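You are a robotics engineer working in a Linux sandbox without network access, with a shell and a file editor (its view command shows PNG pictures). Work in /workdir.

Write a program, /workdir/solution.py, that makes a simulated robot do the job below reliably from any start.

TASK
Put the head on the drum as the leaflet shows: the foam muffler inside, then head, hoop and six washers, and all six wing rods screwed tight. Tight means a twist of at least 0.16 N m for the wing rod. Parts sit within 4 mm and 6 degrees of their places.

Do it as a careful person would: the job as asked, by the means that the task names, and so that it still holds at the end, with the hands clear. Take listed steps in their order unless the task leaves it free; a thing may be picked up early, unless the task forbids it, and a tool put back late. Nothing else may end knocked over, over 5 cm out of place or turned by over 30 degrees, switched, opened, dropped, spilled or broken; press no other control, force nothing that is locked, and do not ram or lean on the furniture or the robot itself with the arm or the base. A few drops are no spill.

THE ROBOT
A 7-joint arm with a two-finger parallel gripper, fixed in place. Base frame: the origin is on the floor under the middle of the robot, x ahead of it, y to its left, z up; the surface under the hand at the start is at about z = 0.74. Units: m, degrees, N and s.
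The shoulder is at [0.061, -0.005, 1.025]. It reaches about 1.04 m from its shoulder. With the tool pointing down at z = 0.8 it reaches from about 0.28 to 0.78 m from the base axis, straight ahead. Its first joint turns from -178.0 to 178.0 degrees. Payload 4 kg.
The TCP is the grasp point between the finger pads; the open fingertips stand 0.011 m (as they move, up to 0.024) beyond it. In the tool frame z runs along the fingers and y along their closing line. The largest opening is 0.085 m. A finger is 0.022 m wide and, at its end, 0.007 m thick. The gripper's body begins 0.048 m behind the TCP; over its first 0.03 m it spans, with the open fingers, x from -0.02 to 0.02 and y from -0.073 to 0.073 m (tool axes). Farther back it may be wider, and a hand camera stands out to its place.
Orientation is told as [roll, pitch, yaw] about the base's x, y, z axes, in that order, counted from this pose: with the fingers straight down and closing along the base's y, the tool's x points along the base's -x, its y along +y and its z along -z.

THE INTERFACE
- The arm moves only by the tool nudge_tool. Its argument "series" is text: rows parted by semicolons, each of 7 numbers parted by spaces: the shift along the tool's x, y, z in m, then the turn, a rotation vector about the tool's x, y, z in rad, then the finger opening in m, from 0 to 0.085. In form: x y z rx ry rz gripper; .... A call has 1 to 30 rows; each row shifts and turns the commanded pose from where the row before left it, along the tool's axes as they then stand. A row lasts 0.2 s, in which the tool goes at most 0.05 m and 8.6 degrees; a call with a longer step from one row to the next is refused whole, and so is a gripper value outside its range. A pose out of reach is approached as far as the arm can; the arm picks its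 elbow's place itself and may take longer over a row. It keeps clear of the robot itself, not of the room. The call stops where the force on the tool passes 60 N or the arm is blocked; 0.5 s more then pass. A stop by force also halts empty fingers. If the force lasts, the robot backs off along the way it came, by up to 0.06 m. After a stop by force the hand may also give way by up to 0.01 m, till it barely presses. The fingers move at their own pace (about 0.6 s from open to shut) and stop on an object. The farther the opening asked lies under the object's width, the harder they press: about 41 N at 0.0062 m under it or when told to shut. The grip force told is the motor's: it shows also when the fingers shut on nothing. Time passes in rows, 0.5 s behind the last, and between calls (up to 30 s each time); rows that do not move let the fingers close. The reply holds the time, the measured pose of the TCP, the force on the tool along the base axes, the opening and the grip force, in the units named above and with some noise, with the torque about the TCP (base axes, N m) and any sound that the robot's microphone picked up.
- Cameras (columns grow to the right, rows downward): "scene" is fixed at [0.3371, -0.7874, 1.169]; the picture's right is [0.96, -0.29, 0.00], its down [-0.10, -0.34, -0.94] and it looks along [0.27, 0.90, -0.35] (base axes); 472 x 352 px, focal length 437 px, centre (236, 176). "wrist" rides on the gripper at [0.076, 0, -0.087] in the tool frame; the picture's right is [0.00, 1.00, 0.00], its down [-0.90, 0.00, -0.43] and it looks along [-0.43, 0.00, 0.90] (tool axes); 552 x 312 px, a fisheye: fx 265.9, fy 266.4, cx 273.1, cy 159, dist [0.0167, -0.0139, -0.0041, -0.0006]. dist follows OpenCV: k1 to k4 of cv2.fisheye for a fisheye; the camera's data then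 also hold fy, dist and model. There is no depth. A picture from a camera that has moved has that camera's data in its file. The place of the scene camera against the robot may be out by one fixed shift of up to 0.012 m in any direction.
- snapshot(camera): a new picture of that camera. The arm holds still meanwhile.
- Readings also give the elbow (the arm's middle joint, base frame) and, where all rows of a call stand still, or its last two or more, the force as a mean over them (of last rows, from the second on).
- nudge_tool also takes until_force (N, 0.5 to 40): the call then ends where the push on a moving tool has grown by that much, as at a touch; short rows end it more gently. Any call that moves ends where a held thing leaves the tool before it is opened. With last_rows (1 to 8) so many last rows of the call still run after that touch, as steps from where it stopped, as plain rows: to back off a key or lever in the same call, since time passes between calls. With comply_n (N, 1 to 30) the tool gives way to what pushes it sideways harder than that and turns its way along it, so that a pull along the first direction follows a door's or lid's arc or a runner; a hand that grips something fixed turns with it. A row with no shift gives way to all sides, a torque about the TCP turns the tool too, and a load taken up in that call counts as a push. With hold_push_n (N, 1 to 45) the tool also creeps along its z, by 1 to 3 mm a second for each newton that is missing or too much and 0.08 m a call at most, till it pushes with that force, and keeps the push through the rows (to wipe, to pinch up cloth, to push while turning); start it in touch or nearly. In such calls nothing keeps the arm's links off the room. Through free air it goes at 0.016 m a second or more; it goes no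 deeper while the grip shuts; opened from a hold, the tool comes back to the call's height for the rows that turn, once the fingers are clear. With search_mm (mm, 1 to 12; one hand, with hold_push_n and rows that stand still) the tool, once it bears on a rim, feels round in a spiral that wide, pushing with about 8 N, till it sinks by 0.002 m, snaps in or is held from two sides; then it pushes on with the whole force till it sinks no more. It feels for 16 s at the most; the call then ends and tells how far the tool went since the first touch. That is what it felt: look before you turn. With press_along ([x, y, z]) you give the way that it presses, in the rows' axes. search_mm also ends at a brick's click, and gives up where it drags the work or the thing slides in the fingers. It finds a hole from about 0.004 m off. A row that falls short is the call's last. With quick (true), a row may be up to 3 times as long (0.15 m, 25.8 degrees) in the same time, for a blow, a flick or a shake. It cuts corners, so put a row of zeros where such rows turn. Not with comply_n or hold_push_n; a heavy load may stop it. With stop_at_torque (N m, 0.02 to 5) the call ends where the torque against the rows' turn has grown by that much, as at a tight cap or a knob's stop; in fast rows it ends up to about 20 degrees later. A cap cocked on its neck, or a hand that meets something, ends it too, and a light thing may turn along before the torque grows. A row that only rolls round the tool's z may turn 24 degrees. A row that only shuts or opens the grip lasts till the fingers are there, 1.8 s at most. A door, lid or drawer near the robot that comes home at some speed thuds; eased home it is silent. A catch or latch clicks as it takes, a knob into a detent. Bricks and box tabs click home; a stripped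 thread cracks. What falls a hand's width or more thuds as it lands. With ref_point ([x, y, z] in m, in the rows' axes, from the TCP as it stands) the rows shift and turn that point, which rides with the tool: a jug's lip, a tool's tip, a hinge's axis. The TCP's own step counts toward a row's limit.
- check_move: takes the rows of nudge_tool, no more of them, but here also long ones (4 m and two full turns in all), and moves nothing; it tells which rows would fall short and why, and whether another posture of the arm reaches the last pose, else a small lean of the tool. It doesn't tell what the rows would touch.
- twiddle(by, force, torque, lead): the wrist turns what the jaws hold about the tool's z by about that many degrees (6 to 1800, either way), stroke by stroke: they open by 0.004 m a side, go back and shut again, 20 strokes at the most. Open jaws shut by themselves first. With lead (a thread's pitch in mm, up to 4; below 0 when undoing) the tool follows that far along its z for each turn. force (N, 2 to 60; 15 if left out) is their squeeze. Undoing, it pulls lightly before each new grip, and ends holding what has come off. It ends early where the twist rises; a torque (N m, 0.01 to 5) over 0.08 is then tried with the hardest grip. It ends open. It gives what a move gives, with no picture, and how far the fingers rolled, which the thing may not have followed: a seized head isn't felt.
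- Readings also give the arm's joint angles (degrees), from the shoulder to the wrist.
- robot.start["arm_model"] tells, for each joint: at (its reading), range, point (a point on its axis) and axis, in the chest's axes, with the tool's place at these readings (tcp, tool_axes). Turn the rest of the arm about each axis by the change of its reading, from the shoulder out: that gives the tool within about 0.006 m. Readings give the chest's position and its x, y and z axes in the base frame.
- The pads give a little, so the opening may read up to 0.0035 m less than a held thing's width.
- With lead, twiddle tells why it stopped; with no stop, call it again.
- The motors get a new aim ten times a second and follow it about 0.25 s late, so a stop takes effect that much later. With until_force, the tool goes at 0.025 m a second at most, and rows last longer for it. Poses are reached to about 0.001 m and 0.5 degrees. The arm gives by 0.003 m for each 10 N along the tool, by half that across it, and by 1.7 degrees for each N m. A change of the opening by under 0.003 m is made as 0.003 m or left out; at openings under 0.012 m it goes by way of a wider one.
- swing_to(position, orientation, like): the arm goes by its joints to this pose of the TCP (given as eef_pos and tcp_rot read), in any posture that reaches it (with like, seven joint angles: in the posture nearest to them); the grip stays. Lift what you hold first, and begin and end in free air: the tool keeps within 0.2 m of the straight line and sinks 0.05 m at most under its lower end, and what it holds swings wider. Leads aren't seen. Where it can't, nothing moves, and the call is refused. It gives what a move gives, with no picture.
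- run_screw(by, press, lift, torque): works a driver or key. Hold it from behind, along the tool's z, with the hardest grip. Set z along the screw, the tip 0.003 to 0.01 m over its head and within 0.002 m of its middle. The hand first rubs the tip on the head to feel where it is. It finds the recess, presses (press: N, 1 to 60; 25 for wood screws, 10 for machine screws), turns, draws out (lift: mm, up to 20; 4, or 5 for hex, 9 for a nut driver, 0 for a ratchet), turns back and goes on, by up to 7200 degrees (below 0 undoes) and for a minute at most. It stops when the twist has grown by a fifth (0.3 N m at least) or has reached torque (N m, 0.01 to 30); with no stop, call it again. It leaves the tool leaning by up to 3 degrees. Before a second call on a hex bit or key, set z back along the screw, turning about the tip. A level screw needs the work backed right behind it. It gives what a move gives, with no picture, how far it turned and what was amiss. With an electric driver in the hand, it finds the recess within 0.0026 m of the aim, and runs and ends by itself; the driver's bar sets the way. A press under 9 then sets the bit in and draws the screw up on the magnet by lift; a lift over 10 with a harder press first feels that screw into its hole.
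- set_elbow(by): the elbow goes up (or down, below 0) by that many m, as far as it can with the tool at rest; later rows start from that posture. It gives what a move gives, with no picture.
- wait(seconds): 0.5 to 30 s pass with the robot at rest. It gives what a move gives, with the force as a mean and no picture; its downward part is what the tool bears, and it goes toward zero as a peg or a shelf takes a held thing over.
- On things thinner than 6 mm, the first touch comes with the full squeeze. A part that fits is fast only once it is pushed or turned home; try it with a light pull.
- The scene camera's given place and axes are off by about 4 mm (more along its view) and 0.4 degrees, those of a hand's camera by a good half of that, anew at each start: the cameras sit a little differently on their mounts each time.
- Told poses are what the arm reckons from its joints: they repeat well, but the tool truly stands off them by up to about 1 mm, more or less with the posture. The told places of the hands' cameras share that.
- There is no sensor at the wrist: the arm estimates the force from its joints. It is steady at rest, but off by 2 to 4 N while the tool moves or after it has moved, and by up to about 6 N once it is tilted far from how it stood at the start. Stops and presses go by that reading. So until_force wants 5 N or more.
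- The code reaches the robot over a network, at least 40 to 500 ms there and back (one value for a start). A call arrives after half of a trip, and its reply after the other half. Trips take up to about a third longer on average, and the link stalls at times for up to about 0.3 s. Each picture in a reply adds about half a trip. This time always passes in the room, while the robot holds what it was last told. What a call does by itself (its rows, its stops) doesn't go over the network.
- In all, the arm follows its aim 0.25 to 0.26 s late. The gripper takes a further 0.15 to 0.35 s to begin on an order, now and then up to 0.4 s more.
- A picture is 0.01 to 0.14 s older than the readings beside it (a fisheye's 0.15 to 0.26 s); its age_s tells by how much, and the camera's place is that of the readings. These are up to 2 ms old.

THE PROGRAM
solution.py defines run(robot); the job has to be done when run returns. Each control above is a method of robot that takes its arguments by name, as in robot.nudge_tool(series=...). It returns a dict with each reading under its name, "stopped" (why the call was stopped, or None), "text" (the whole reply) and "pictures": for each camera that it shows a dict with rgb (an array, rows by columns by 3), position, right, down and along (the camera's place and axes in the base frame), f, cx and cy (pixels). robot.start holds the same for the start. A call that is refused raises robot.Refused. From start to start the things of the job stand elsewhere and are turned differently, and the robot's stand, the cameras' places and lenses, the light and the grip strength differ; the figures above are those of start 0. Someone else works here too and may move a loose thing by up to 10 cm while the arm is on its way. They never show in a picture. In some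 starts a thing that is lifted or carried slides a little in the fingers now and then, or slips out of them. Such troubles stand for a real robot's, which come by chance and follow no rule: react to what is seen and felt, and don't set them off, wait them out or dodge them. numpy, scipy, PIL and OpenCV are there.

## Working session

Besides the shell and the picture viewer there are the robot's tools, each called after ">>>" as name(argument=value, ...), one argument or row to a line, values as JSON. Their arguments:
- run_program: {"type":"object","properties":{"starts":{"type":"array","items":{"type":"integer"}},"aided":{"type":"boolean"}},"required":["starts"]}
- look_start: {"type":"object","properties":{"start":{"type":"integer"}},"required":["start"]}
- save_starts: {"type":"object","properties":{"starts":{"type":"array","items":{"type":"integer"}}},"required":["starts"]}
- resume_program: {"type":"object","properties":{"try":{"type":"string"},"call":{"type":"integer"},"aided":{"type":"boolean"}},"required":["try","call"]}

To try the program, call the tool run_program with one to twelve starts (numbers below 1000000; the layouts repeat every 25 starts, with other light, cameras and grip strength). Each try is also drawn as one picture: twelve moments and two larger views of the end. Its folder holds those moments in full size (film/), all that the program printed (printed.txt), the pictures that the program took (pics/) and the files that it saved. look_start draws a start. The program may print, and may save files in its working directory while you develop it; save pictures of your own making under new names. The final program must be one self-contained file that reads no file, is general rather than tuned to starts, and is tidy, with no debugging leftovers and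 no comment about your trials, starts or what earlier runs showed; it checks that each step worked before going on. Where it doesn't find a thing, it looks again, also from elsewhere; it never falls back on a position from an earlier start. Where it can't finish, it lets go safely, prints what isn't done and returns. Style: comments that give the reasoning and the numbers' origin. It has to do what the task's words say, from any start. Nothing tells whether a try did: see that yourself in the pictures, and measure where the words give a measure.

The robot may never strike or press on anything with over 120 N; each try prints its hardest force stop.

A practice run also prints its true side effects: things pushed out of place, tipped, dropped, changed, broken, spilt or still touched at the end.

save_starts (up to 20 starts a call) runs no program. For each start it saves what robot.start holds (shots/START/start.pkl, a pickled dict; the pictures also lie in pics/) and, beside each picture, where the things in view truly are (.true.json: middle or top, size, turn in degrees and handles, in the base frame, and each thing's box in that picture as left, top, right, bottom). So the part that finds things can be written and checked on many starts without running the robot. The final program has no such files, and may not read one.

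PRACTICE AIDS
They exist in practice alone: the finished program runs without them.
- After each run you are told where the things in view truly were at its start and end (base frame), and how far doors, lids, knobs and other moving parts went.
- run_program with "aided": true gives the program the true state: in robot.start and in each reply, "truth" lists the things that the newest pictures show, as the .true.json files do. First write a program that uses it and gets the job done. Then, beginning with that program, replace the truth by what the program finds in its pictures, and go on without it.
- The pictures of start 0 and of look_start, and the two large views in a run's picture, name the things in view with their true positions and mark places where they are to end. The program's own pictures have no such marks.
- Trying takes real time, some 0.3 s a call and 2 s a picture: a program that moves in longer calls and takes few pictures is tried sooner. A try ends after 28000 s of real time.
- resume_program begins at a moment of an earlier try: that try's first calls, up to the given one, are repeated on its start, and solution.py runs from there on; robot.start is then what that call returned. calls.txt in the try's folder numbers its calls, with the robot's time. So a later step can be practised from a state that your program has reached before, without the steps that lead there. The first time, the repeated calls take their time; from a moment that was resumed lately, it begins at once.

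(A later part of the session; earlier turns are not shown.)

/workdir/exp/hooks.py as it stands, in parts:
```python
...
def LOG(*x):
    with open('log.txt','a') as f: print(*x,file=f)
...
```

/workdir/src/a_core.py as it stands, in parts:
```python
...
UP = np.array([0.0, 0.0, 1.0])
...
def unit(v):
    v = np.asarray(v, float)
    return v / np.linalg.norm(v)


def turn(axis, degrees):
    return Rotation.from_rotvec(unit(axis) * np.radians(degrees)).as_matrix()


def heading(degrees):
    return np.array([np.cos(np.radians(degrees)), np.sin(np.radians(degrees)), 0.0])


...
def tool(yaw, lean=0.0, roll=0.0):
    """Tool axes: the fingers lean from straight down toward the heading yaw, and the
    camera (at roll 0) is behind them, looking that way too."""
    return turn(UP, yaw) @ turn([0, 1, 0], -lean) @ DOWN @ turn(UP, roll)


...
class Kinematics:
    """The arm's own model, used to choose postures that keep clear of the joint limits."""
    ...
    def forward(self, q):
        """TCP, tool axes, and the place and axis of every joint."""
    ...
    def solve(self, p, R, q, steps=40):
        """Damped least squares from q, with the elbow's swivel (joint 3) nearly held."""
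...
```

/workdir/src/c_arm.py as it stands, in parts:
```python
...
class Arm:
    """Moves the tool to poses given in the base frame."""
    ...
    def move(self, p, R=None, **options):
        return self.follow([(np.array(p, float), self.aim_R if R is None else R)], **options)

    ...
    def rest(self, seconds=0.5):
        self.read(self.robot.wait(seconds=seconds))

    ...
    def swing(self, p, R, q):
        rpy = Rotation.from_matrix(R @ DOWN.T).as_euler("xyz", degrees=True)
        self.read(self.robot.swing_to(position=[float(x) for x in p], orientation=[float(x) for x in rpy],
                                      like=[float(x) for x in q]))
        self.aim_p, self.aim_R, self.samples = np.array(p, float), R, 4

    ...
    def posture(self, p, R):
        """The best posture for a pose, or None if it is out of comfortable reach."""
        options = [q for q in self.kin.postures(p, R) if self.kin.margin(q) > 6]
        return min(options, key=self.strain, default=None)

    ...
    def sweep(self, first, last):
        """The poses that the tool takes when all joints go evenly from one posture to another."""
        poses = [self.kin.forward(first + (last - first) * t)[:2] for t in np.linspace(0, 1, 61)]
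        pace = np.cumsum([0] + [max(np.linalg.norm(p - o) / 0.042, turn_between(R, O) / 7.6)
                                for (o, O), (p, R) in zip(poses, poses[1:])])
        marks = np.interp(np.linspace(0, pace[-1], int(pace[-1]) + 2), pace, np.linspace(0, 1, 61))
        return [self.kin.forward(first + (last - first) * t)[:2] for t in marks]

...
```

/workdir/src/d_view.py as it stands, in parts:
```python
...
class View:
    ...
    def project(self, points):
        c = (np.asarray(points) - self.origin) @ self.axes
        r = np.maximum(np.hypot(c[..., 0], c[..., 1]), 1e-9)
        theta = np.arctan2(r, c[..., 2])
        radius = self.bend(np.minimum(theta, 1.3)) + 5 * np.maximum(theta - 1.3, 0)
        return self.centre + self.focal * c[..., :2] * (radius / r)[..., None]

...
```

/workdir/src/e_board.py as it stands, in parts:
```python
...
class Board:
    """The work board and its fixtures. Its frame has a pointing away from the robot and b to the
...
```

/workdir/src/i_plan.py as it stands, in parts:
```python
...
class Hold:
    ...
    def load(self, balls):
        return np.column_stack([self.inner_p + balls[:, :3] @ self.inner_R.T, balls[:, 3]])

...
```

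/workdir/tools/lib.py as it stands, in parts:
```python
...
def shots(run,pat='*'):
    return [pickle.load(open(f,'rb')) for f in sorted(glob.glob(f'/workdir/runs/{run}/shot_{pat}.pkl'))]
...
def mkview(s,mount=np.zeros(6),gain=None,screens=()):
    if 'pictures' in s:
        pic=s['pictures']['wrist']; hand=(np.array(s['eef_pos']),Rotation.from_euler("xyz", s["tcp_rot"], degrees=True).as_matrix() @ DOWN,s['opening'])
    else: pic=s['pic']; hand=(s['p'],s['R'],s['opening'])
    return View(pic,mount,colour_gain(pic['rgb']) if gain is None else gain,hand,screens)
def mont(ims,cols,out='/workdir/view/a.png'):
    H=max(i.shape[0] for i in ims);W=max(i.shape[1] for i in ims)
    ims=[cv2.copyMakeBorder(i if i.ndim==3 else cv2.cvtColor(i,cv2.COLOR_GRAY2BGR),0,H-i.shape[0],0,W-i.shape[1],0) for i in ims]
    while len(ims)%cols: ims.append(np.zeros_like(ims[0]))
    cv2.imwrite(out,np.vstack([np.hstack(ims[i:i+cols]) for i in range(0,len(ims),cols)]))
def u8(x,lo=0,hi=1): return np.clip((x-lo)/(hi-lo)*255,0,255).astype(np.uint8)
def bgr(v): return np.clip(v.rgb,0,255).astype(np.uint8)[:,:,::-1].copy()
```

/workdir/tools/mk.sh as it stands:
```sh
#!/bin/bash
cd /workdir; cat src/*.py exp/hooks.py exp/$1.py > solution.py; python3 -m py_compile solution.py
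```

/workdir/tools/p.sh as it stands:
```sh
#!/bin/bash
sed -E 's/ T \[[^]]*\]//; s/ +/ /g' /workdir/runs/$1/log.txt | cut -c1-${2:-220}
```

View /workdir/runs/021_start115/film.png

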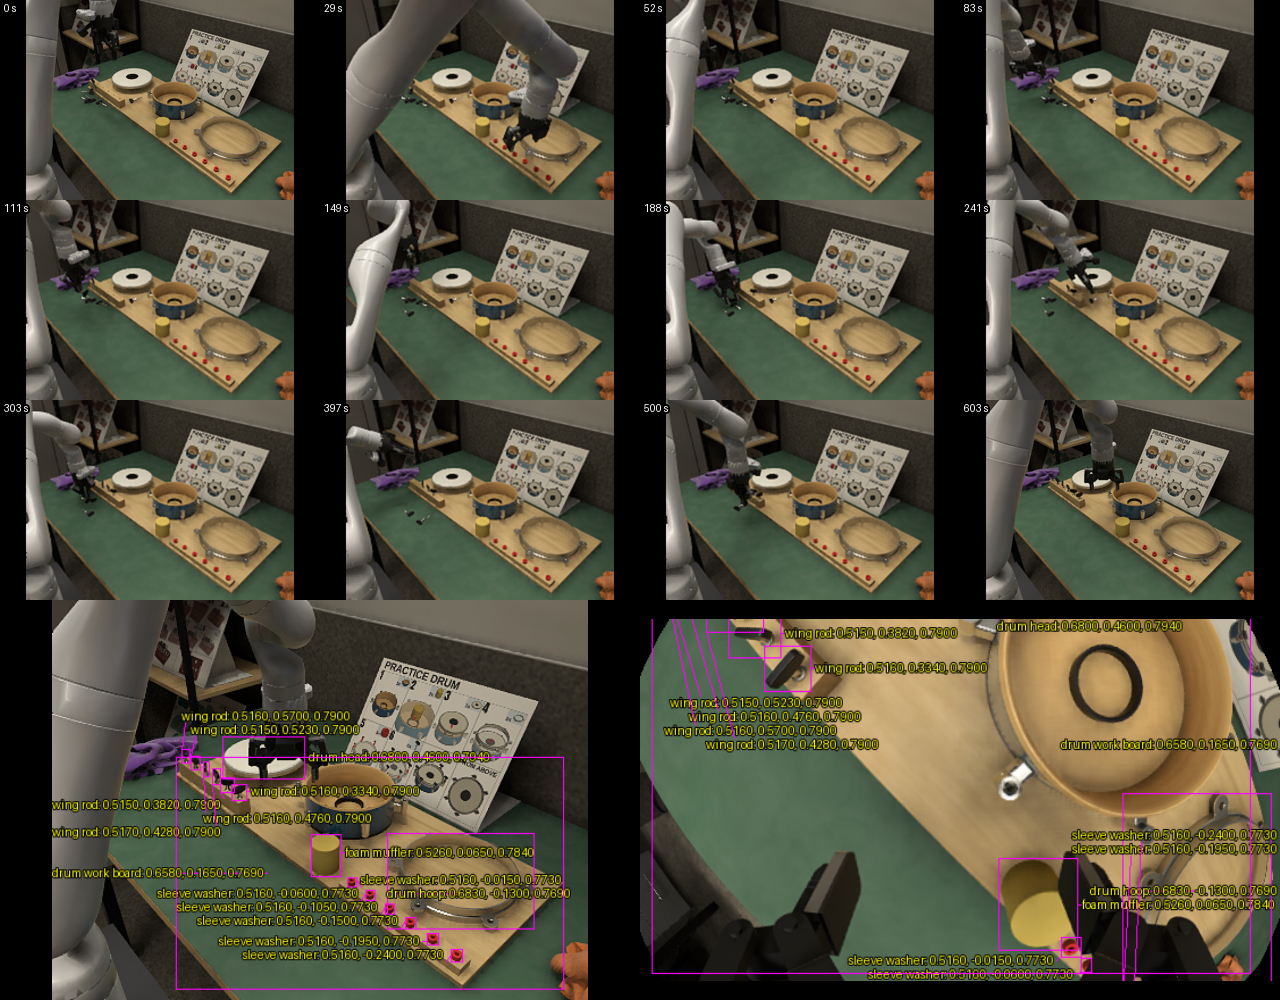

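```bash
cd /workdir; ls runs/021_start102 | head; sed -n 1,30p runs/021_start102/calls.txt | cut -c1-260; grep -n swing runs/021_start1*/calls.txt | cut -c1-250 | head -40
```

```text
calls.txt
film
film.png
log.txt
pics
printed.txt
shot_001.pkl
shot_002.pkl
shot_003.pkl
shot_004.pkl
1 2.0 s nudge_tool
2 14.9 s swing_to
3 16.0 s nudge_tool
4 17.6 s nudge_tool
5 18.7 s wait
6 18.9 s snapshot
7 22.3 s nudge_tool
8 23.3 s nudge_tool
9 24.4 s wait
10 24.5 s snapshot
11 27.9 s nudge_tool
12 29.0 s wait
13 29.1 s snapshot
14 30.9 s nudge_tool
15 34.5 s swing_to
16 35.9 s nudge_tool
17 37.1 s wait
18 37.2 s snapshot
19 39.2 s nudge_tool
20 40.0 s nudge_tool
21 41.2 s wait
22 41.3 s snapshot
23 43.2 s nudge_tool
24 44.4 s wait
25 44.5 s snapshot
26 46.4 s nudge_tool
27 47.5 s wait
28 47.6 s snapshot
29 49.4 s nudge_tool
30 50.5 s wait
runs/021_start100/calls.txt:7:7 18.9 s swing_to
runs/021_start100/calls.txt:111:111 175.7 s swing_to
runs/021_start100/calls.txt:141:141 231.8 s swing_to
runs/021_start102/calls.txt:2:2 14.9 s swing_to
runs/021_start102/calls.txt:15:15 34.5 s swing_to
runs/021_start102/calls.txt:246:246 381.9 s swing_to
runs/021_start102/calls.txt:278:278 429.4 s swing_to
runs/021_start102/calls.txt:345:345 531.2 s swing_to
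runs/021_start102/calls.txt:366:366 577.8 s swing_to
runs/021_start105/calls.txt:7:7 17.4 s swing_to
runs/021_start106/calls.txt:2:2 15.3 s swing_to
runs/021_start106/calls.txt:15:15 35.6 s swing_to
runs/021_start106/calls.txt:87:87 148.5 s swing_to
runs/021_start115/calls.txt:7:7 20.7 s swing_to
runs/021_start115/calls.txt:174:174 319.6 s swing_to
runs/021_start115/calls.txt:216:216 395.6 s swing_to
runs/021_start115/calls.txt:244:244 449.9 s swing_to
runs/021_start115/calls.txt:255:255 471.4 s swing_to
runs/021_start115/calls.txt:281:281 516.5 s swing_to
runs/021_start121/calls.txt:7:7 19.1 s swing_to
runs/021_start121/calls.txt:47:47 77.7 s swing_to
runs/021_start121/calls.txt:75:75 126.0 s swing_to
runs/021_start121/calls.txt:203:203 339.7 s swing_to
runs/021_start121/calls.txt:262:262 442.2 s swing_to
```

```bash
cd /workdir; cat > exp/k1.py <<'EOF'
def run(robot):
    import traceback
    a=Arm(robot); rng=np.random.default_rng(int(robot.start['joint angles'][0]*100)%1000); D=[]
    def pose():
        while True:
            p=heading(rng.uniform(-30,60))*rng.uniform(.42,.56)+UP*rng.uniform(1.03,1.08)
            R=tool(rng.uniform(0,360),rng.uniform(0,75),rng.choice([0,180])); q=a.posture(p,R)
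            if q is not None: return p,R,q
    for i in range(10):
        p,R,q=pose(); t0=a.reply['clock']; q0=a.q
        try: a.swing(p,R,q)
        except robot.Refused as e:
            S=a.sweep(q0,q); P=np.array([s[0] for s in S]); d=unit(P[-1]-P[0]); v=P-P[0]
            LOG('refused',q0.round(),q.round(),'dev',np.linalg.norm(v-np.outer(v@d,d),axis=1).max(),'sink',min(P[0,2],P[-1,2])-P[:,2].min()); continue
        S=a.sweep(q0,q); P=np.array([s[0] for s in S]); d=unit(P[-1]-P[0]); v=P-P[0]
        LOG('swing',q0.round(),q.round(),'got',(a.q-q).round(1),'%.1fs'%(a.reply['clock']-t0),'dev %.3f'%np.linalg.norm(v-np.outer(v@d,d),axis=1).max(),'sink %.3f'%(min(P[0,2],P[-1,2])-P[:,2].min()),((a.p-p)*1000).round(1))
        for j in range(2):
            q0=a.q; p0,R0=a.aim_p,a.aim_R
            p1=p+rng.normal(0,.05,3)*[1,1,0]; R1=turn(rng.normal(0,1,3),rng.uniform(20,60))@R
            if a.kin.solve(p1,R1,q0) is None: continue
            a.move(p1,R1); a.rest(); D.append((q0,p0,R0,p1,R1,a.q,a.p,a.R)); LOG('   rows',(a.q-q0).round(1),a.stopped)
    pickle.dump(D,open('moves.pkl','wb'))
EOF
tools/mk.sh k1
```

```text
(no output)
```

>>> run_program(
  starts=[100,102],
)

```text
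start 100: the program ran to its end; ended at 120 s after 50 calls; force stops 0; side effects: none; picture: runs/022_start100/film.png
truly, at the start (base frame, m): drum head middle [0.73, 0.36, 0.794], turned -90.0 degrees; foam muffler middle [0.507, -0.07, 0.77], turned 41.0 degrees; sleeve washer middle [0.566, -0.115, 0.773], turned -90.0 degrees; drum hoop middle [0.733, -0.23, 0.769], turned -90.0 degrees; sleeve washer middle [0.566, -0.16, 0.773], turned -90.0 degrees; sleeve washer middle [0.566, -0.25, 0.773], turned -90.0 degrees; sleeve washer middle [0.566, -0.205, 0.773], turned -90.0 degrees; sleeve washer middle [0.566, -0.295, 0.773], turned -90.0 degrees; sleeve washer middle [0.566, -0.34, 0.773], turned -90.0 degrees; wing rod middle [0.506, 0.319, 0.747], turned -73.0 degrees; wing rod middle [0.488, 0.46, 0.747], turned 39.0 degrees; wing rod middle [0.46, 0.469, 0.75], turned 120.0 degrees; wing rod middle [0.527, 0.203, 0.748], turned 19.0 degrees; wing rod middle [0.543, 0.356, 0.772], turned -91.0 degrees; wing rod middle [0.566, 0.282, 0.79], turned 0.0 degrees
truly, at the end (base frame, m): drum head middle [0.73, 0.36, 0.794], turned -90.0 degrees; foam muffler middle [0.507, -0.07, 0.77], turned 41.0 degrees; sleeve washer middle [0.566, -0.115, 0.773], turned -90.0 degrees; drum hoop middle [0.733, -0.23, 0.769], turned -90.0 degrees; sleeve washer middle [0.566, -0.16, 0.773], turned -90.0 degrees; sleeve washer middle [0.566, -0.25, 0.773], turned -90.0 degrees; sleeve washer middle [0.566, -0.205, 0.773], turned -90.0 degrees; sleeve washer middle [0.566, -0.295, 0.773], turned -90.0 degrees; sleeve washer middle [0.566, -0.34, 0.773], turned -90.0 degrees; wing rod middle [0.506, 0.319, 0.747], turned -73.0 degrees; wing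 rod middle [0.488, 0.46, 0.747], turned 39.0 degrees; wing rod middle [0.46, 0.469, 0.75], turned 120.0 degrees; wing rod middle [0.527, 0.203, 0.748], turned 19.0 degrees; wing rod middle [0.543, 0.356, 0.772], turned -91.0 degrees; wing rod middle [0.566, 0.282, 0.79], turned 0.0 degrees

start 102: the program ran to its end; ended at 147 s after 50 calls; force stops 0; side effects: none; picture: runs/022_start102/film.png
truly, at the start (base frame, m): drum head middle [0.68, 0.36, 0.794], turned -90.0 degrees; foam muffler middle [0.503, -0.045, 0.784], turned -100.0 degrees; sleeve washer middle [0.516, -0.115, 0.773], turned -90.0 degrees; drum hoop middle [0.683, -0.23, 0.769], turned -90.0 degrees; sleeve washer middle [0.516, -0.16, 0.773], turned -90.0 degrees; sleeve washer middle [0.516, -0.25, 0.773], turned -90.0 degrees; sleeve washer middle [0.516, -0.205, 0.773], turned -90.0 degrees; sleeve washer middle [0.516, -0.295, 0.773], turned -90.0 degrees; sleeve washer middle [0.516, -0.34, 0.773], turned -90.0 degrees; wing rod middle [0.453, 0.299, 0.747], turned -34.0 degrees; wing rod middle [0.458, 0.411, 0.747], turned -77.0 degrees; wing rod middle [0.482, 0.448, 0.758], turned -90.0 degrees; wing rod middle [0.495, 0.218, 0.761], turned 5.0 degrees; wing rod middle [0.442, 0.5, 0.747], turned -59.0 degrees; wing rod middle [0.54, 0.311, 0.764], turned -84.0 degrees; drum work board middle [0.658, 0.065, 0.769], turned -90.0 degrees
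truly, at the end (base frame, m): drum head middle [0.68, 0.36, 0.794], turned -90.0 degrees; foam muffler middle [0.503, -0.045, 0.784], turned -100.0 degrees; sleeve washer middle [0.516, -0.115, 0.773], turned -90.0 degrees; drum hoop middle [0.683, -0.23, 0.769], turned -90.0 degrees; sleeve washer middle [0.516, -0.16, 0.773], turned -90.0 degrees; sleeve washer middle [0.516, -0.25, 0.773], turned -90.0 degrees; sleeve washer middle [0.516, -0.205, 0.773], turned -90.0 degrees; sleeve washer middle [0.516, -0.295, 0.773], turned -90.0 degrees; sleeve washer middle [0.516, -0.34, 0.773], turned -90.0 degrees; wing rod middle [0.453, 0.299, 0.747], turned -34.0 degrees; wing rod middle [0.458, 0.411, 0.747], turned -77.0 degrees; wing rod middle [0.482, 0.448, 0.758], turned -90.0 degrees; wing rod middle [0.495, 0.218, 0.761], turned 5.0 degrees; wing rod middle [0.442, 0.5, 0.747], turned -59.0 degrees; drum work board middle [0.658, 0.065, 0.769], turned -90.0 degrees; drum shell middle [0.693, 0.065, 0.791], turned -90.0 degrees
```

```bash
cd /workdir; tools/p.sh 022_start100; tools/p.sh 022_start102; cat > /tmp/ik.py <<'EOF'
import sys; sys.path.insert(0,'/workdir/tools')
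from lib import *
D=[]
for s in (100,102):
    K=Kinematics(pickle.load(open(f'/workdir/shots/{s%25}/start.pkl','rb')))
    D+=[(K,)+d for d in pickle.load(open(f'/workdir/runs/022_start{s}/moves.pkl','rb'))]
def track(K,q,p0,R0,p1,R1,w):
    q=q.copy(); spin=Rotation.from_matrix(R0.T@R1).as_rotvec()
    for t in np.linspace(0,1,25)[1:]:
        p=p0+(p1-p0)*t; R=R0@Rotation.from_rotvec(spin*t).as_matrix()
        for _ in range(2):
            h,A,P,X=K.forward(q); e=np.r_[p-h,Rotation.from_matrix(R@A.T).as_rotvec()]
            J=np.vstack([np.cross(X,h-P).T,X.T])*w
            q+=np.degrees(w*(J.T@np.linalg.solve(J@J.T+1e-5*np.eye(6),e)))
    return q
for K,q0,p0,R0,p1,R1,q1,_,_ in D:
    print(q0.round(),(q1-q0).round(),(track(K,q0,p0,R0,p1,R1,np.ones(7))-q1).round())
EOF
python3 /tmp/ik.py | sed 's/ \+/ /g; s/\.//g'
```

```text
swing [ 47. 14. 0. 81. 0. 84. 134.] [50. 7. 0. 98. 1. 66. -5.] got [-1.7 -0. -1.9 0.1 0.3 -0.3 -0.2] 7.7s dev 0.001 sink 0.000 [0.2 0. 0.3]
 rows [ 39. 0.6 3. 17.3 48.7 3.7 -99.5] None
 rows [-49.7 36.7 -17.6 -66.1 -50.7 48.1 114.2] None
swing [ 38. 44. -16. 50. -1. 118. 9.] [-62. 13. -0. 112. -58. 67. -63.] got [ 2.2 -0. 2.7 -0.2 -0.1 0.6 0.2] 5.1s dev 0.084 sink 0.004 [-0.4 -0.5 -0. ]
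 rows [-20.7 -2.3 -10.4 32.9 -38.3 -0.9 38. ] None
 rows [ 13.8 29.7 -3.4 -53. 40.4 24.2 -56.8] None
swing [-67. 40. -11. 92. -56. 91. -82.] [ -2. 47. 25. 51. 9. 110. 50.] got [-0.3 -0. -1. -0.2 0.7 0.1 -0.6] 7.4s dev 0.094 sink 0.076 [0.5 0.3 0.1]
 rows [ 3.7 8.4 15.2 -8.9 -6. 7.3 9. ] None
 rows [-16.6 -26.9 -13.3 31.9 -21.1 -35.3 28.5] None
swing [-15. 28. 26. 74. -17. 82. 87.] [-13. 18. 0. 89. 19. 84. 56.] got [ 0.5 -0. 0.7 -0.1 -0.2 0.1 0.1] 2.6s dev 0.014 sink 0.005 [-0.2 0.4 1. ]
 rows [-32.8 0.5 -2.3 3.4 -43.9 1.6 57.9] None
 rows [ 14.3 2.7 6.6 -11.4 14.3 -12.2 -35.9] None
swing [-31. 22. 5. 81. -11. 74. 78.] [-9. 28. 0. 71. 20. 88. 70.] got [ 0.4 0. 0.6 -0. -0.1 -0.1 0.3] 2.2s dev 0.013 sink 0.004 [ 0.2 -0. 0. ]
 rows [ 11.3 16.6 9.7 -10.9 14.2 21.7 -14.5] None
 rows [ -1.1 -16.2 -3.3 16.3 -2.3 -34.3 -14.2] None
swing [ 2. 28. 7. 76. 32. 75. 42.] [41. 15. 0. 89. -3. 75. 77.] got [-1.5 -0.1 -2.2 0.1 0.8 -0.3 -0.6] 2.7s dev 0.069 sink 0.008 [-0.3 -0.1 -0.1]
 rows [ -4.1 -15.7 -8.1 48. 134.2 -57.3 -124.4] None
 rows [ -3.7 37.8 -10.2 -76.7 -127. 87.4 76.3] None
swing [ 32. 37. -20. 61. 4. 105. 28.] [ -23. -6. -0. 122. -47. 36. -110.] got [-0.1 0. 0. 0.1 -0.2 -0. 0.2] 7.7s dev 0.051 sink 0.001 [ 0.2 -0.2 -0.4]
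 rows [ -1.8 29.8 10.2 15.8 -68. 44.2 89.5] None
 rows [ 6.6 -12.8 6.8 -34.4 64.8 -9.2 -85.6] None
swing [ -18. 12. 17. 104. -50. 71. -106.] [ 42. 5. 0. 102. -3. 59. -168.] got [-3.8 0.3 -4.2 -0.4 0.5 0.3 -0.7] 3.9s dev 0.027 sink 0.010 [0.3 0.4 0.2]
 rows [ -0.4 -6.5 -1.6 19.1 -14.9 -37.2 7.9] None
 rows [-22.4 37.2 3.8 -47.2 -22.6 73.8 25. ] None
swing [ 16. 36. -2. 73. -40. 96. -136.] [ 60. 10. -0. 92. -11. 63. 36.] got [-3.2 -0. -3.7 0.1 0.6 -0.4 -0.6] 9.5s dev 0.020 sink 0.009 [-0. -0. -0.3]
 rows [-6.8 -2.9 -1.9 5.3 -5.6 -4.9 27.9] None
 rows [ 34.1 6.3 21.8 -9.7 21.5 7. -59.7] None
swing [84. 14. 16. 88. 6. 64. 4.] [ 59. 23. 0. 92. 32. 91. -133.] got [ 0.3 -0. 0.4 -0.1 -0.2 0.1 0.4] 7.7s dev 0.023 sink 0.008 [0. 0.6 0.5]
 rows [ 16.9 -3.5 -1.6 17.5 23.3 -14.4 -34.7] None
 rows [-31.4 -14.8 7.5 -7. -50.8 -4.8 67.9] None
swing [-33. 26. -70. 84. 24. 87. 143.] [-64. 57. -55. 74. -18. 105. 115.] got [-0.1 -0.3 0.1 0.1 0. -0.1 0. ] 2.9s dev 0.028 sink 0.016 [-0.2 0. -0.1]
 rows [-22.4 -40.5 -4. 32.8 -8.4 -28. -1.5] None
 rows [ 0.3 47.1 -0.2 -10.2 -8.1 1.7 29.6] None
swing [-86. 64. -59. 97. -35. 78. 144.] [ -41. -8. 0. 124. -39. 40. -114.] got [-2.3 0. -1.7 -0.1 -0.6 0.5 0.8] 13.7s dev 0.104 sink 0.095 [-0.6 -0.1 0. ]
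 rows [ 7.7 13.3 17.4 16.2 -68.2 9.8 84.8] None
 rows [ -2.9 0. 1.4 -7. 23.9 6.9 -33.8] None
swing [-38. 5. 17. 133. -84. 58. -62.] [-40. 19. -0. 122. -80. 68. -42.] got [ 0.6 -0.3 0.7 -0. 0.1 -0. -0.4] 1.9s dev 0.006 sink 0.002 [-0.3 0.2 0. ]
 rows [ 48.1 -9.3 17.4 -25.2 79. -9.9 -83.1] None
 rows [ -9.2 -2.7 4.1 3.7 -16.9 4.8 0.7] None
swing [ -1. 7. 22. 100. -18. 62. -125.] [ 69. 5. 0. 106. 11. 35. -18.] got [-5. 0.2 -5.7 -0.2 1.7 0.4 -1.6] 6.3s dev 0.099 sink 0.006 [-0.1 -0.3 0.4]
 rows [ 21.5 13.9 3.3 -19.2 22.6 34. -17. ] None
 rows [ 9.7 4.3 -0.5 26.6 40.9 7.7 -88.6] None
swing [ 95. 24. -3. 113. 76. 77. -125.] [-29. 27. 0. 72. -3. 81. 88.] got [-0.9 0.1 -1.5 -0.2 0.7 0.1 -0.6] 11.5s dev 0.090 sink 0.035 [ 0.2 0.2 -0.2]
 rows [ 13.8 6.2 12.8 -5.9 12.3 16.8 -40.3] None
 rows [ 1.4 -21.7 -16.6 29.3 1.6 -30. 42.7] None
swing [-15. 12. -5. 96. 11. 68. 90.] [-21. 27. 0. 69. -0. 84. -94.] got [ 0.1 0.1 0.1 -0. 0.1 0. -0.1] 10.1s dev 0.003 sink 0.000 [ 0.1 -0.2 -0.4]
 rows [ 19. 16.1 7.9 -22. 22.1 11.1 -17.2] None
 rows [-55.1 5. -26.9 5.3 -50.3 11.1 56.8] None
swing [-57. 48. -19. 52. -28. 106. -54.] [ 92. 45. 25. 73. 42. 96. -120.] got [-0.4 0. -0.5 -0.3 -0. 0.3 -0. ] 7.4s dev 0.132 sink 0.113 [ 0.1 -0.1 -0.3]
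 rows [ -0.4 -3.7 0.1 -10.6 -16.2 4.7 -15.1] None
 rows [ 12.7 3.4 3.1 42.3 41.1 -19.4 -0.1] None
swing [ 104. 45. 28. 105. 67. 82. -135.] [ 10. 4. 0. 101. 8. 70. 122.] got [ 5.2 -0. 5.5 0.1 -0.3 -0. 0.5] 13.7s dev 0.061 sink 0.056 [ 0.5 0.3 -0.3]
 rows [ -0.3 10.6 -5.7 -12.9 2.2 9.4 -28.3] None
 rows [ -0.3 -21.2 -2.2 34. 19.3 -44. 57.3] None
swing [ 14. -7. -2. 122. 29. 35. 152.] [41. 24. 0. 73. 9. 85. 77.] got [-1.8 0. -2.8 0. 1. -0. -0.6] 4.6s dev 0.032 sink 0.000 [-0.2 -0.3 -0.7]
 rows [ 11.2 12.5 3. -18.1 -1.9 22.3 -24.1] None
 rows [ 0.4 -7.8 -5.8 18.4 27.3 -31. 44.7] None
swing [50. 29. -6. 74. 35. 76. 97.] [ 56. 37. 25. 93. 35. 95. -134.] got [ 0.7 0.3 1.5 -0.1 -0.5 -0.4 1. ] 12.4s dev 0.040 sink 0.019 [ 0.6 -0. -0.3]
 rows [-14.8 -13.4 -8. -11. -26.8 -6.7 23.1] None
 rows [ 11.9 20.6 15.1 6. 26.3 7.5 -41.1] None
[48 7 -2 98 1 66 -6] [ 39 1 3 17 49 4 -100] [-14 1 -16 -0 1 2 -2]
[ 87 8 1 116 50 70 -105] [-50 37 -18 -66 -51 48 114] [ 7 11 17 -18 -11 18 14]
[-60 13 3 112 -58 67 -63] [-21 -2 -10 33 -38 -1 38] [ 9 22 12 23 -20 31 39]
[-80 11 -8 145 -96 66 -25] [ 14 30 -3 -53 40 24 -57] [-11 -2 -3 18 -13 -5 20]
[ -2 47 24 51 10 110 50] [ 4 8 15 -9 -6 7 9] [ -7 15 -11 -28 18 21 7]
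[ 1 55 39 42 4 117 58] [-17 -27 -13 32 -21 -35 28] [ 2 12 1 -20 7 17 -6]
[-13 18 1 89 19 84 56] [-33 0 -2 3 -44 2 58] [-0 -0 0 0 -0 0 0]
[-46 19 -2 92 -25 86 114] [ 14 3 7 -11 14 -12 -36] [ 0 0 0 -0 0 -0 -0]
[-8 28 1 71 20 88 71] [ 11 17 10 -11 14 22 -14] [ 0 -0 0 0 -0 -0 -0]
[ 3 45 10 60 34 109 56] [ -1 -16 -3 16 -2 -34 -14] [ 0 0 0 -0 0 0 -0]
[40 15 -2 89 -3 75 76] [ -4 -16 -8 48 134 -57 -124] [-1 0 -1 0 2 1 -2]
[ 35 -1 -10 137 132 18 -48] [ -4 38 -10 -77 -127 87 76] [ 4 -1 8 0 -4 -0 3]
[ -23 -6 0 122 -47 36 -110] [ -2 30 10 16 -68 44 90] [-3 -0 -3 -0 0 -1 1]
[ -25 24 10 138 -115 80 -20] [ 7 -13 7 -34 65 -9 -86] [-1 0 -2 -0 0 -0 -0]
[ 39 6 -4 101 -3 59 -169] [ -0 -6 -2 19 -15 -37 8] [ 0 0 1 0 -1 -0 2]
[ 38 -1 -6 120 -18 22 -161] [-22 37 4 -47 -23 74 25] [ 2 0 3 -0 -1 1 1]
[ 57 10 -4 92 -10 62 36] [-7 -3 -2 5 -6 -5 28] [ 1 -0 0 0 0 -0 -0]
[ 50 8 -6 98 -16 58 64] [ 34 6 22 -10 22 7 -60] [-14 0 -18 -0 6 1 -5]
[ 59 23 0 92 32 91 -132] [ 17 -4 -2 18 23 -14 -35] [-0 0 -0 0 0 0 -1]
[ 76 20 -1 109 55 77 -167] [-31 -15 8 -7 -51 -5 68] [ 1 -0 1 0 -0 -0 -0]
[-64 57 -55 74 -18 105 116] [-22 -40 -4 33 -8 -28 -2] [ 0 -0 0 -0 0 0 -0]
[-86 16 -59 107 -27 77 114] [ 0 47 -0 -10 -8 2 30] [-0 -0 -0 -0 0 -0 -0]
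[ -43 -8 -2 124 -39 41 -113] [ 8 13 17 16 -68 10 85] [-5 0 -6 -0 -0 -0 0]
[ -35 5 16 140 -108 51 -29] [ -3 0 1 -7 24 7 -34] [-0 -0 -0 -0 0 -0 0]
[-40 19 1 122 -80 68 -43] [ 48 -9 17 -25 79 -10 -83] [-14 0 -17 -1 4 0 -3]
[ 8 10 18 97 -1 58 -126] [ -9 -3 4 4 -17 5 1] [ 0 0 0 -0 0 0 0]
[ 64 5 -6 106 12 36 -19] [ 22 14 3 -19 23 34 -17] [-3 0 -4 -0 1 1 -1]
[ 86 19 -2 86 35 70 -36] [ 10 4 -0 27 41 8 -89] [10 0 13 0 -3 -5 2]
[-30 27 -2 72 -3 81 88] [ 14 6 13 -6 12 17 -40] [ 0 0 0 -0 0 -0 -0]
[-16 33 11 66 10 98 47] [ 1 -22 -17 29 2 -30 43] [ 0 -0 0 0 -0 -0 0]
[-21 27 0 69 -0 84 -94] [ 19 16 8 -22 22 11 -17] [ 0 0 1 -0 -1 -0 1]
[ -2 43 8 47 22 95 -111] [-55 5 -27 5 -50 11 57] [ 0 -0 0 0 -0 -0 0]
[ 91 45 24 73 42 96 -120] [ -0 -4 0 -11 -16 5 -15] [ 0 -0 -0 0 0 -0 -0]
[ 91 42 25 62 26 101 -135] [ 13 3 3 42 41 -19 -0] [-0 -0 -0 0 0 -0 -0]
[ 15 4 6 101 8 70 123] [ -0 11 -6 -13 2 9 -28] [ 5 -0 7 0 -2 -0 2]
[15 15 -0 88 10 79 94] [ -0 -21 -2 34 19 -44 57] [ 1 -0 1 0 0 -0 -0]
[39 24 -3 73 10 85 76] [ 11 12 3 -18 -2 22 -24] [ 0 0 0 -0 -0 0 0]
[ 50 36 0 55 8 107 52] [ 0 -8 -6 18 27 -31 45] [-1 0 -1 -0 1 0 -0]
[ 57 37 26 92 34 94 -133] [-15 -13 -8 -11 -27 -7 23] [-0 -0 -0 -0 -0 -0 0]
[ 42 24 18 82 7 88 -110] [ 12 21 15 6 26 8 -41] [ 1 0 1 -0 -1 -0 1]
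```

```bash
cd /workdir; tools/p.sh 021_start121 200 | grep -B9 -A2 "op 0.0 " | cut -c1-170; tools/p.sh 021_start121 200 | grep -A9 "^survey"; tools/p.sh 021_start102 200 | grep -A10 "^survey" | tail -11; tools/p.sh 021_start102 200 | grep -B4 "shot 48 true"
```

```text
 lifted | p [0.4532 0.4938 0.8372] err [-0.2 0.4 0.8] F [ 1.2 -0.1 -1. ] op 0.0048 21.9 q [ 54 56 16 58 -22 71 -80] t 149.3 
 in hand shot 21 true-model [-0.1 -0.7 0.9] tilt 81/83
study shot 24 t 172.6 cpu 14
 rod [-168 442 749] hole None tilt 97 m 439 s 0.57 err [-0.5 0.8 2.5] tilt 96 yaw -0
 REJ [-87 349 780] hole None tilt 40 m 197 s 0.35 err [ 54.4 37.8 -10.5] tilt 0 yaw 44
 REJ [-86 364 784] hole None tilt 37 m 174 s 0.32 err [55.3 52.4 -6.2] tilt 0 yaw 59
 REJ [-88 349 780] hole None tilt 37 m 192 s 0.32 err [53.3 37.8 -9.8] tilt 0 yaw 59
PLAN relay w 0.0045 merit 5.1 lean 28 theta 75 cam 1.0 way [0. 0. 1.] inner [-0.0402 -0. 0.0132] hole None heading -40 cost 52 cpu 17
 down floor 0.0041 off [ 0. -0.0004 -0.0009] | p [0.4885 0.6165 0.7716] err [ 0. -0.4 -0.9] F [-0.7 2.2 1. ] op 0.0152 0.0 q [ 70 65 14 55 15 44 -23] t 185.4 
 shut | p [0.4886 0.6167 0.7722] err [ 0.1 -0.2 -0.3] F [-2. 2.5 2.2] op 0.0 15.2 q [ 70 65 14 55 15 44 -23] t 186.7 
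 lifted | p [0.4888 0.617 0.8418] err [ 0.3 0.1 -0.7] F [-2.2 1.3 -0.2] op 0.0147 0.1 q [ 69 60 13 53 15 51 -20] t 190.1 
 in hand shot 25 true-model [ -0.7 -1.9 -71.4] tilt 96/97
--
 lifted | p [0.4583 0.5786 0.8334] err [ 0. -0.5 -0.1] F [-2. 1. 0.6] op 0.0319 25.1 q [ 79 52 24 104 -18 -22 -12] t 218.3 
 in hand shot 29 true-model [ 0. -0.1 0.2] tilt 94/99
 hover share 0.75 tip moved [-0.0011 -0.0004 0.0003] hole 1.00 moved [-0.0002 0.0003 0.0006] miss [0.0005 0.0009 0. ]
 in hand shot 30 true-model [-0.1 -0.4 0.9] tilt 5/0
 probe 0 0 depth 0.0162 | p [0.5329 0.3661 0.8453] err [ 0.5 -0.2 -0.2] F [-1.2 0.8 -2.4] op 0.0319 24.8 q [ 19 65 0 52 -39 88 -53] t 230.2 
study shot 33 t 246.9 cpu 21
 rod [-27 158 762] hole None tilt 99 m 382 s 0.65 err [-0.9 -0.8 0.6] tilt 96 yaw -1
PLAN relay w 0.0045 merit 6.8 lean 10 theta 90 cam 1.0 way [0. 0. 1.] inner [-0.0395 0. 0.0224] hole None heading 43 cost 23 cpu 24
 down floor 0.0059 off [ 0.0008 0.0004 -0.0003] | p [0.639 0.3287 0.7857] err [ 0.8 0.4 -0.3] F [-0.9 0.9 -0.3] op 0.0143 0.1 q [30 56 0 66 0 48 4] t 256.6 
 shut | p [0.6396 0.3291 0.787 ] err [1.4 0.8 1. ] F [0.7 2.2 1.5] op 0.0 20.0 q [30 56 0 66 0 48 4] t 257.8 
 lifted | p [0.6383 0.3281 0.8565] err [ 0.1 -0.2 0.5] F [-0.9 0. -2.6] op 0.0147 0.1 q [30 51 0 63 0 56 4] t 261.2 
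 in hand shot 34 true-model [ -0.2 1. -70.7] tilt 96/100
study shot 37 t 274.7 cpu 26
 rod [-28 158 761] hole None tilt 98 m 389 s 0.70 err [-0.2 -0.5 -0.1] tilt 96 yaw -1
PLAN relay w 0.0045 merit 6.8 lean 8 theta 90 cam 1.0 way [0. 0. 1.] inner [-0.0395 -0. 0.0224] hole None heading 77 cost 23 cpu 29
 down floor 0.0053 off [-0.0001 -0.0002 0. ] | p [0.6381 0.3289 0.7851] err [-0.1 -0.2 0. ] F [-2.2 0.2 -0.4] op 0.0156 0.0 q [28 57 -2 64 0 51 10] t 284.6 
 shut | p [0.6388 0.33 0.7869] err [0.6 0.9 1.8] F [-1. 0.4 2.4] op 0.0 15.1 q [28 57 -1 64 0 51 9] t 285.8 
 lifted | p [0.6378 0.3292 0.8553] err [-0.4 0.1 0.2] F [-0.5 3.2 -1.3] op 0.0147 0.0 q [28 52 -1 61 0 59 9] t 289.2 
 in hand shot 38 true-model [ 0.7 -0.5 -69.9] tilt 96/98
survey shot 12 t 61.6 cpu 7
 rod [-168 442 748] hole None tilt 98 m 377 s 0.62 err [-1. 0.4 0.7] tilt 96 yaw -1
 rod [-197 321 747] hole None tilt 80 m 326 s 0.62 err [-1.3 0.3 0.2] tilt 81 yaw 2
 rod [-194 257 753] hole None tilt 70 m 274 s 0.53 err [-1.2 -0.4 2.6] tilt 75 yaw -8
 rod [-27 158 761] hole None tilt 97 m 247 s 0.79 err [0.2 0.3 0. ] tilt 96 yaw 1
 rod [-142 311 790] hole 3 tilt 0 m 73 s 0.83 err [-1. -0.3 -0.5] tilt 0 yaw -1
 rod [ -15 -195 767] hole None tilt 78 m 188 s 0.50 err [167.6 -71.7 15. ] tilt 72 yaw 8
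SWING plan [ 24. 17. -25. 102. -163. -39. 160.] got [ 23. 26. -28. 111. -144. -26. 142.]
study shot 15 t 87.8 cpu 8
 rod [-193 256 751] hole None tilt 72 m 425 s 0.56 err [-0.6 -0.9 1.3] tilt 75 yaw -1
--
survey shot 64 t 497.7 cpu 44
 rod [-142 311 790] hole 3 tilt 0 m 132 s 0.82 err [-0.6 -0.3 -0.5] tilt 0 yaw 0
 rod [-184 -123 753] hole None tilt 76 m 273 s 0.60 err [-1.4 0.6 0.6] tilt 72 yaw -0
 rod [-142 170 790] hole 0 tilt 0 m 124 s 0.86 err [-0.5 -0.3 -0.5] tilt 0 yaw 0
 rod [-142 217 790] hole 1 tilt 0 m 104 s 0.83 err [-0.4 -0.1 -0.5] tilt 0 yaw 0
 rod [-141 263 790] hole 2 tilt 0 m 101 s 0.89 err [-0.7 0. -0.5] tilt 0 yaw -1
 rod [-142 358 790] hole 4 tilt 0 m 72 s 0.77 err [-0.6 -0.3 -0.5] tilt 0 yaw -0
END racked 5 of 6 t 497.7 cpu 44
survey shot 95 t 635.5 cpu 68
 rod [-142 170 790] hole 0 tilt 0 m 143 s 0.76 err [ 0.1 -0.1 -0.5] tilt 0 yaw 3
 rod [-120 246 761] hole None tilt 73 m 177 s 0.57 err [-2. -1.2 -2.7] tilt 75 yaw -20
 rod [-142 358 790] hole 4 tilt 0 m 87 s 0.72 err [-0.3 -0.9 -0.5] tilt 0 yaw -0
 rod [-142 217 790] hole 1 tilt 0 m 98 s 0.59 err [-0.8 -1.4 -0.5] tilt 0 yaw 3
 REJ [-141 265 790] hole 2 tilt 0 m 67 s 0.59 err [ 0.6 -1.2 -0.5] tilt 0 yaw -2
 REJ [-142 405 790] hole 5 tilt 0 m 13 s 0.70 err [-0.2 -1.2 -0.5] tilt 0 yaw 0
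 REJ [-141 265 790] hole 2 tilt 0 m 67 s 0.59 err [ 0.6 -1.2 -0.5] tilt 0 yaw -2
 REJ [-142 405 790] hole 5 tilt 0 m 13 s 0.70 err [-0.2 -1.2 -0.5] tilt 0 yaw 0
 REJ [-141 265 790] hole 2 tilt 0 m 67 s 0.59 err [ 0.6 -1.2 -0.5] tilt 0 yaw -2
 REJ [-142 405 790] hole 5 tilt 0 m 13 s 0.70 err [-0.2 -1.2 -0.5] tilt 0 yaw 0
PLAN direct w 0.032 merit 4.0 lean 21 theta 75 cam 1.0 way [0. 0. 1.] inner [-0.0075 0. 0.0237] hole 5 heading -30 cost 19 cpu 41
 down floor 0.0005 off [ 0.0004 0.0004 -0.0011] | p [0.4364 0.2789 0.7677] err [0. 0. 0.] F [-1.6 -1.1 1.8] op 0.0399 0.0 q [ 33 38 -4 124 -16 -4 36] t 313.6 STOP stopped in row 9: the force on the to
 shut | p [0.436 0.2789 0.7689] err [-0.4 0. -0.2] F [-1.9 -2. 1.5] op 0.0319 29.8 q [ 33 38 -3 124 -16 -4 36] t 315.7 
 lifted | p [0.4352 0.2782 0.8365] err [0. 0. 0.] F [-1. -2. 0.1] op 0.0 23.0 q [ 38 28 3 122 -15 9 35] t 317.6 STOP stopped in row 7: the held thing left the tool; the commanded pose is 
 in hand shot 48 true-model [ -3.5 -19.7 -67.4] tilt 96/95
```

```bash
cd /workdir; cat > /tmp/v.py <<'EOF'
import sys; sys.path.insert(0,'/workdir/tools')
from lib import *
ims=[]
for run,ns,k in (('021_start100',(18,19,20),1),('021_start102',(90,91,92),5)):
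    for n in ns:
        s=shots(run,'%03d'%n)[0]; B=Board(*s['board']); v=mkview(s,s['mount'],s['gain'],B.solids)
        u=v.project(B.rack_holes[k]+UP*.02); x,y=int(np.clip(u[0]-75,0,552-150)),int(np.clip(u[1]-50,0,312-100))
        a=bgr(v)[y:y+100,x:x+150]; e=cv2.cvtColor(u8(v.rod*v.free)[y:y+100,x:x+150],cv2.COLOR_GRAY2BGR)
        ims.append(cv2.resize(np.vstack([a,e]),None,fx=2.4,fy=2.4,interpolation=cv2.INTER_CUBIC))
mont(ims,3)
EOF
python3 /tmp/v.py
```

```text
(no output)
```

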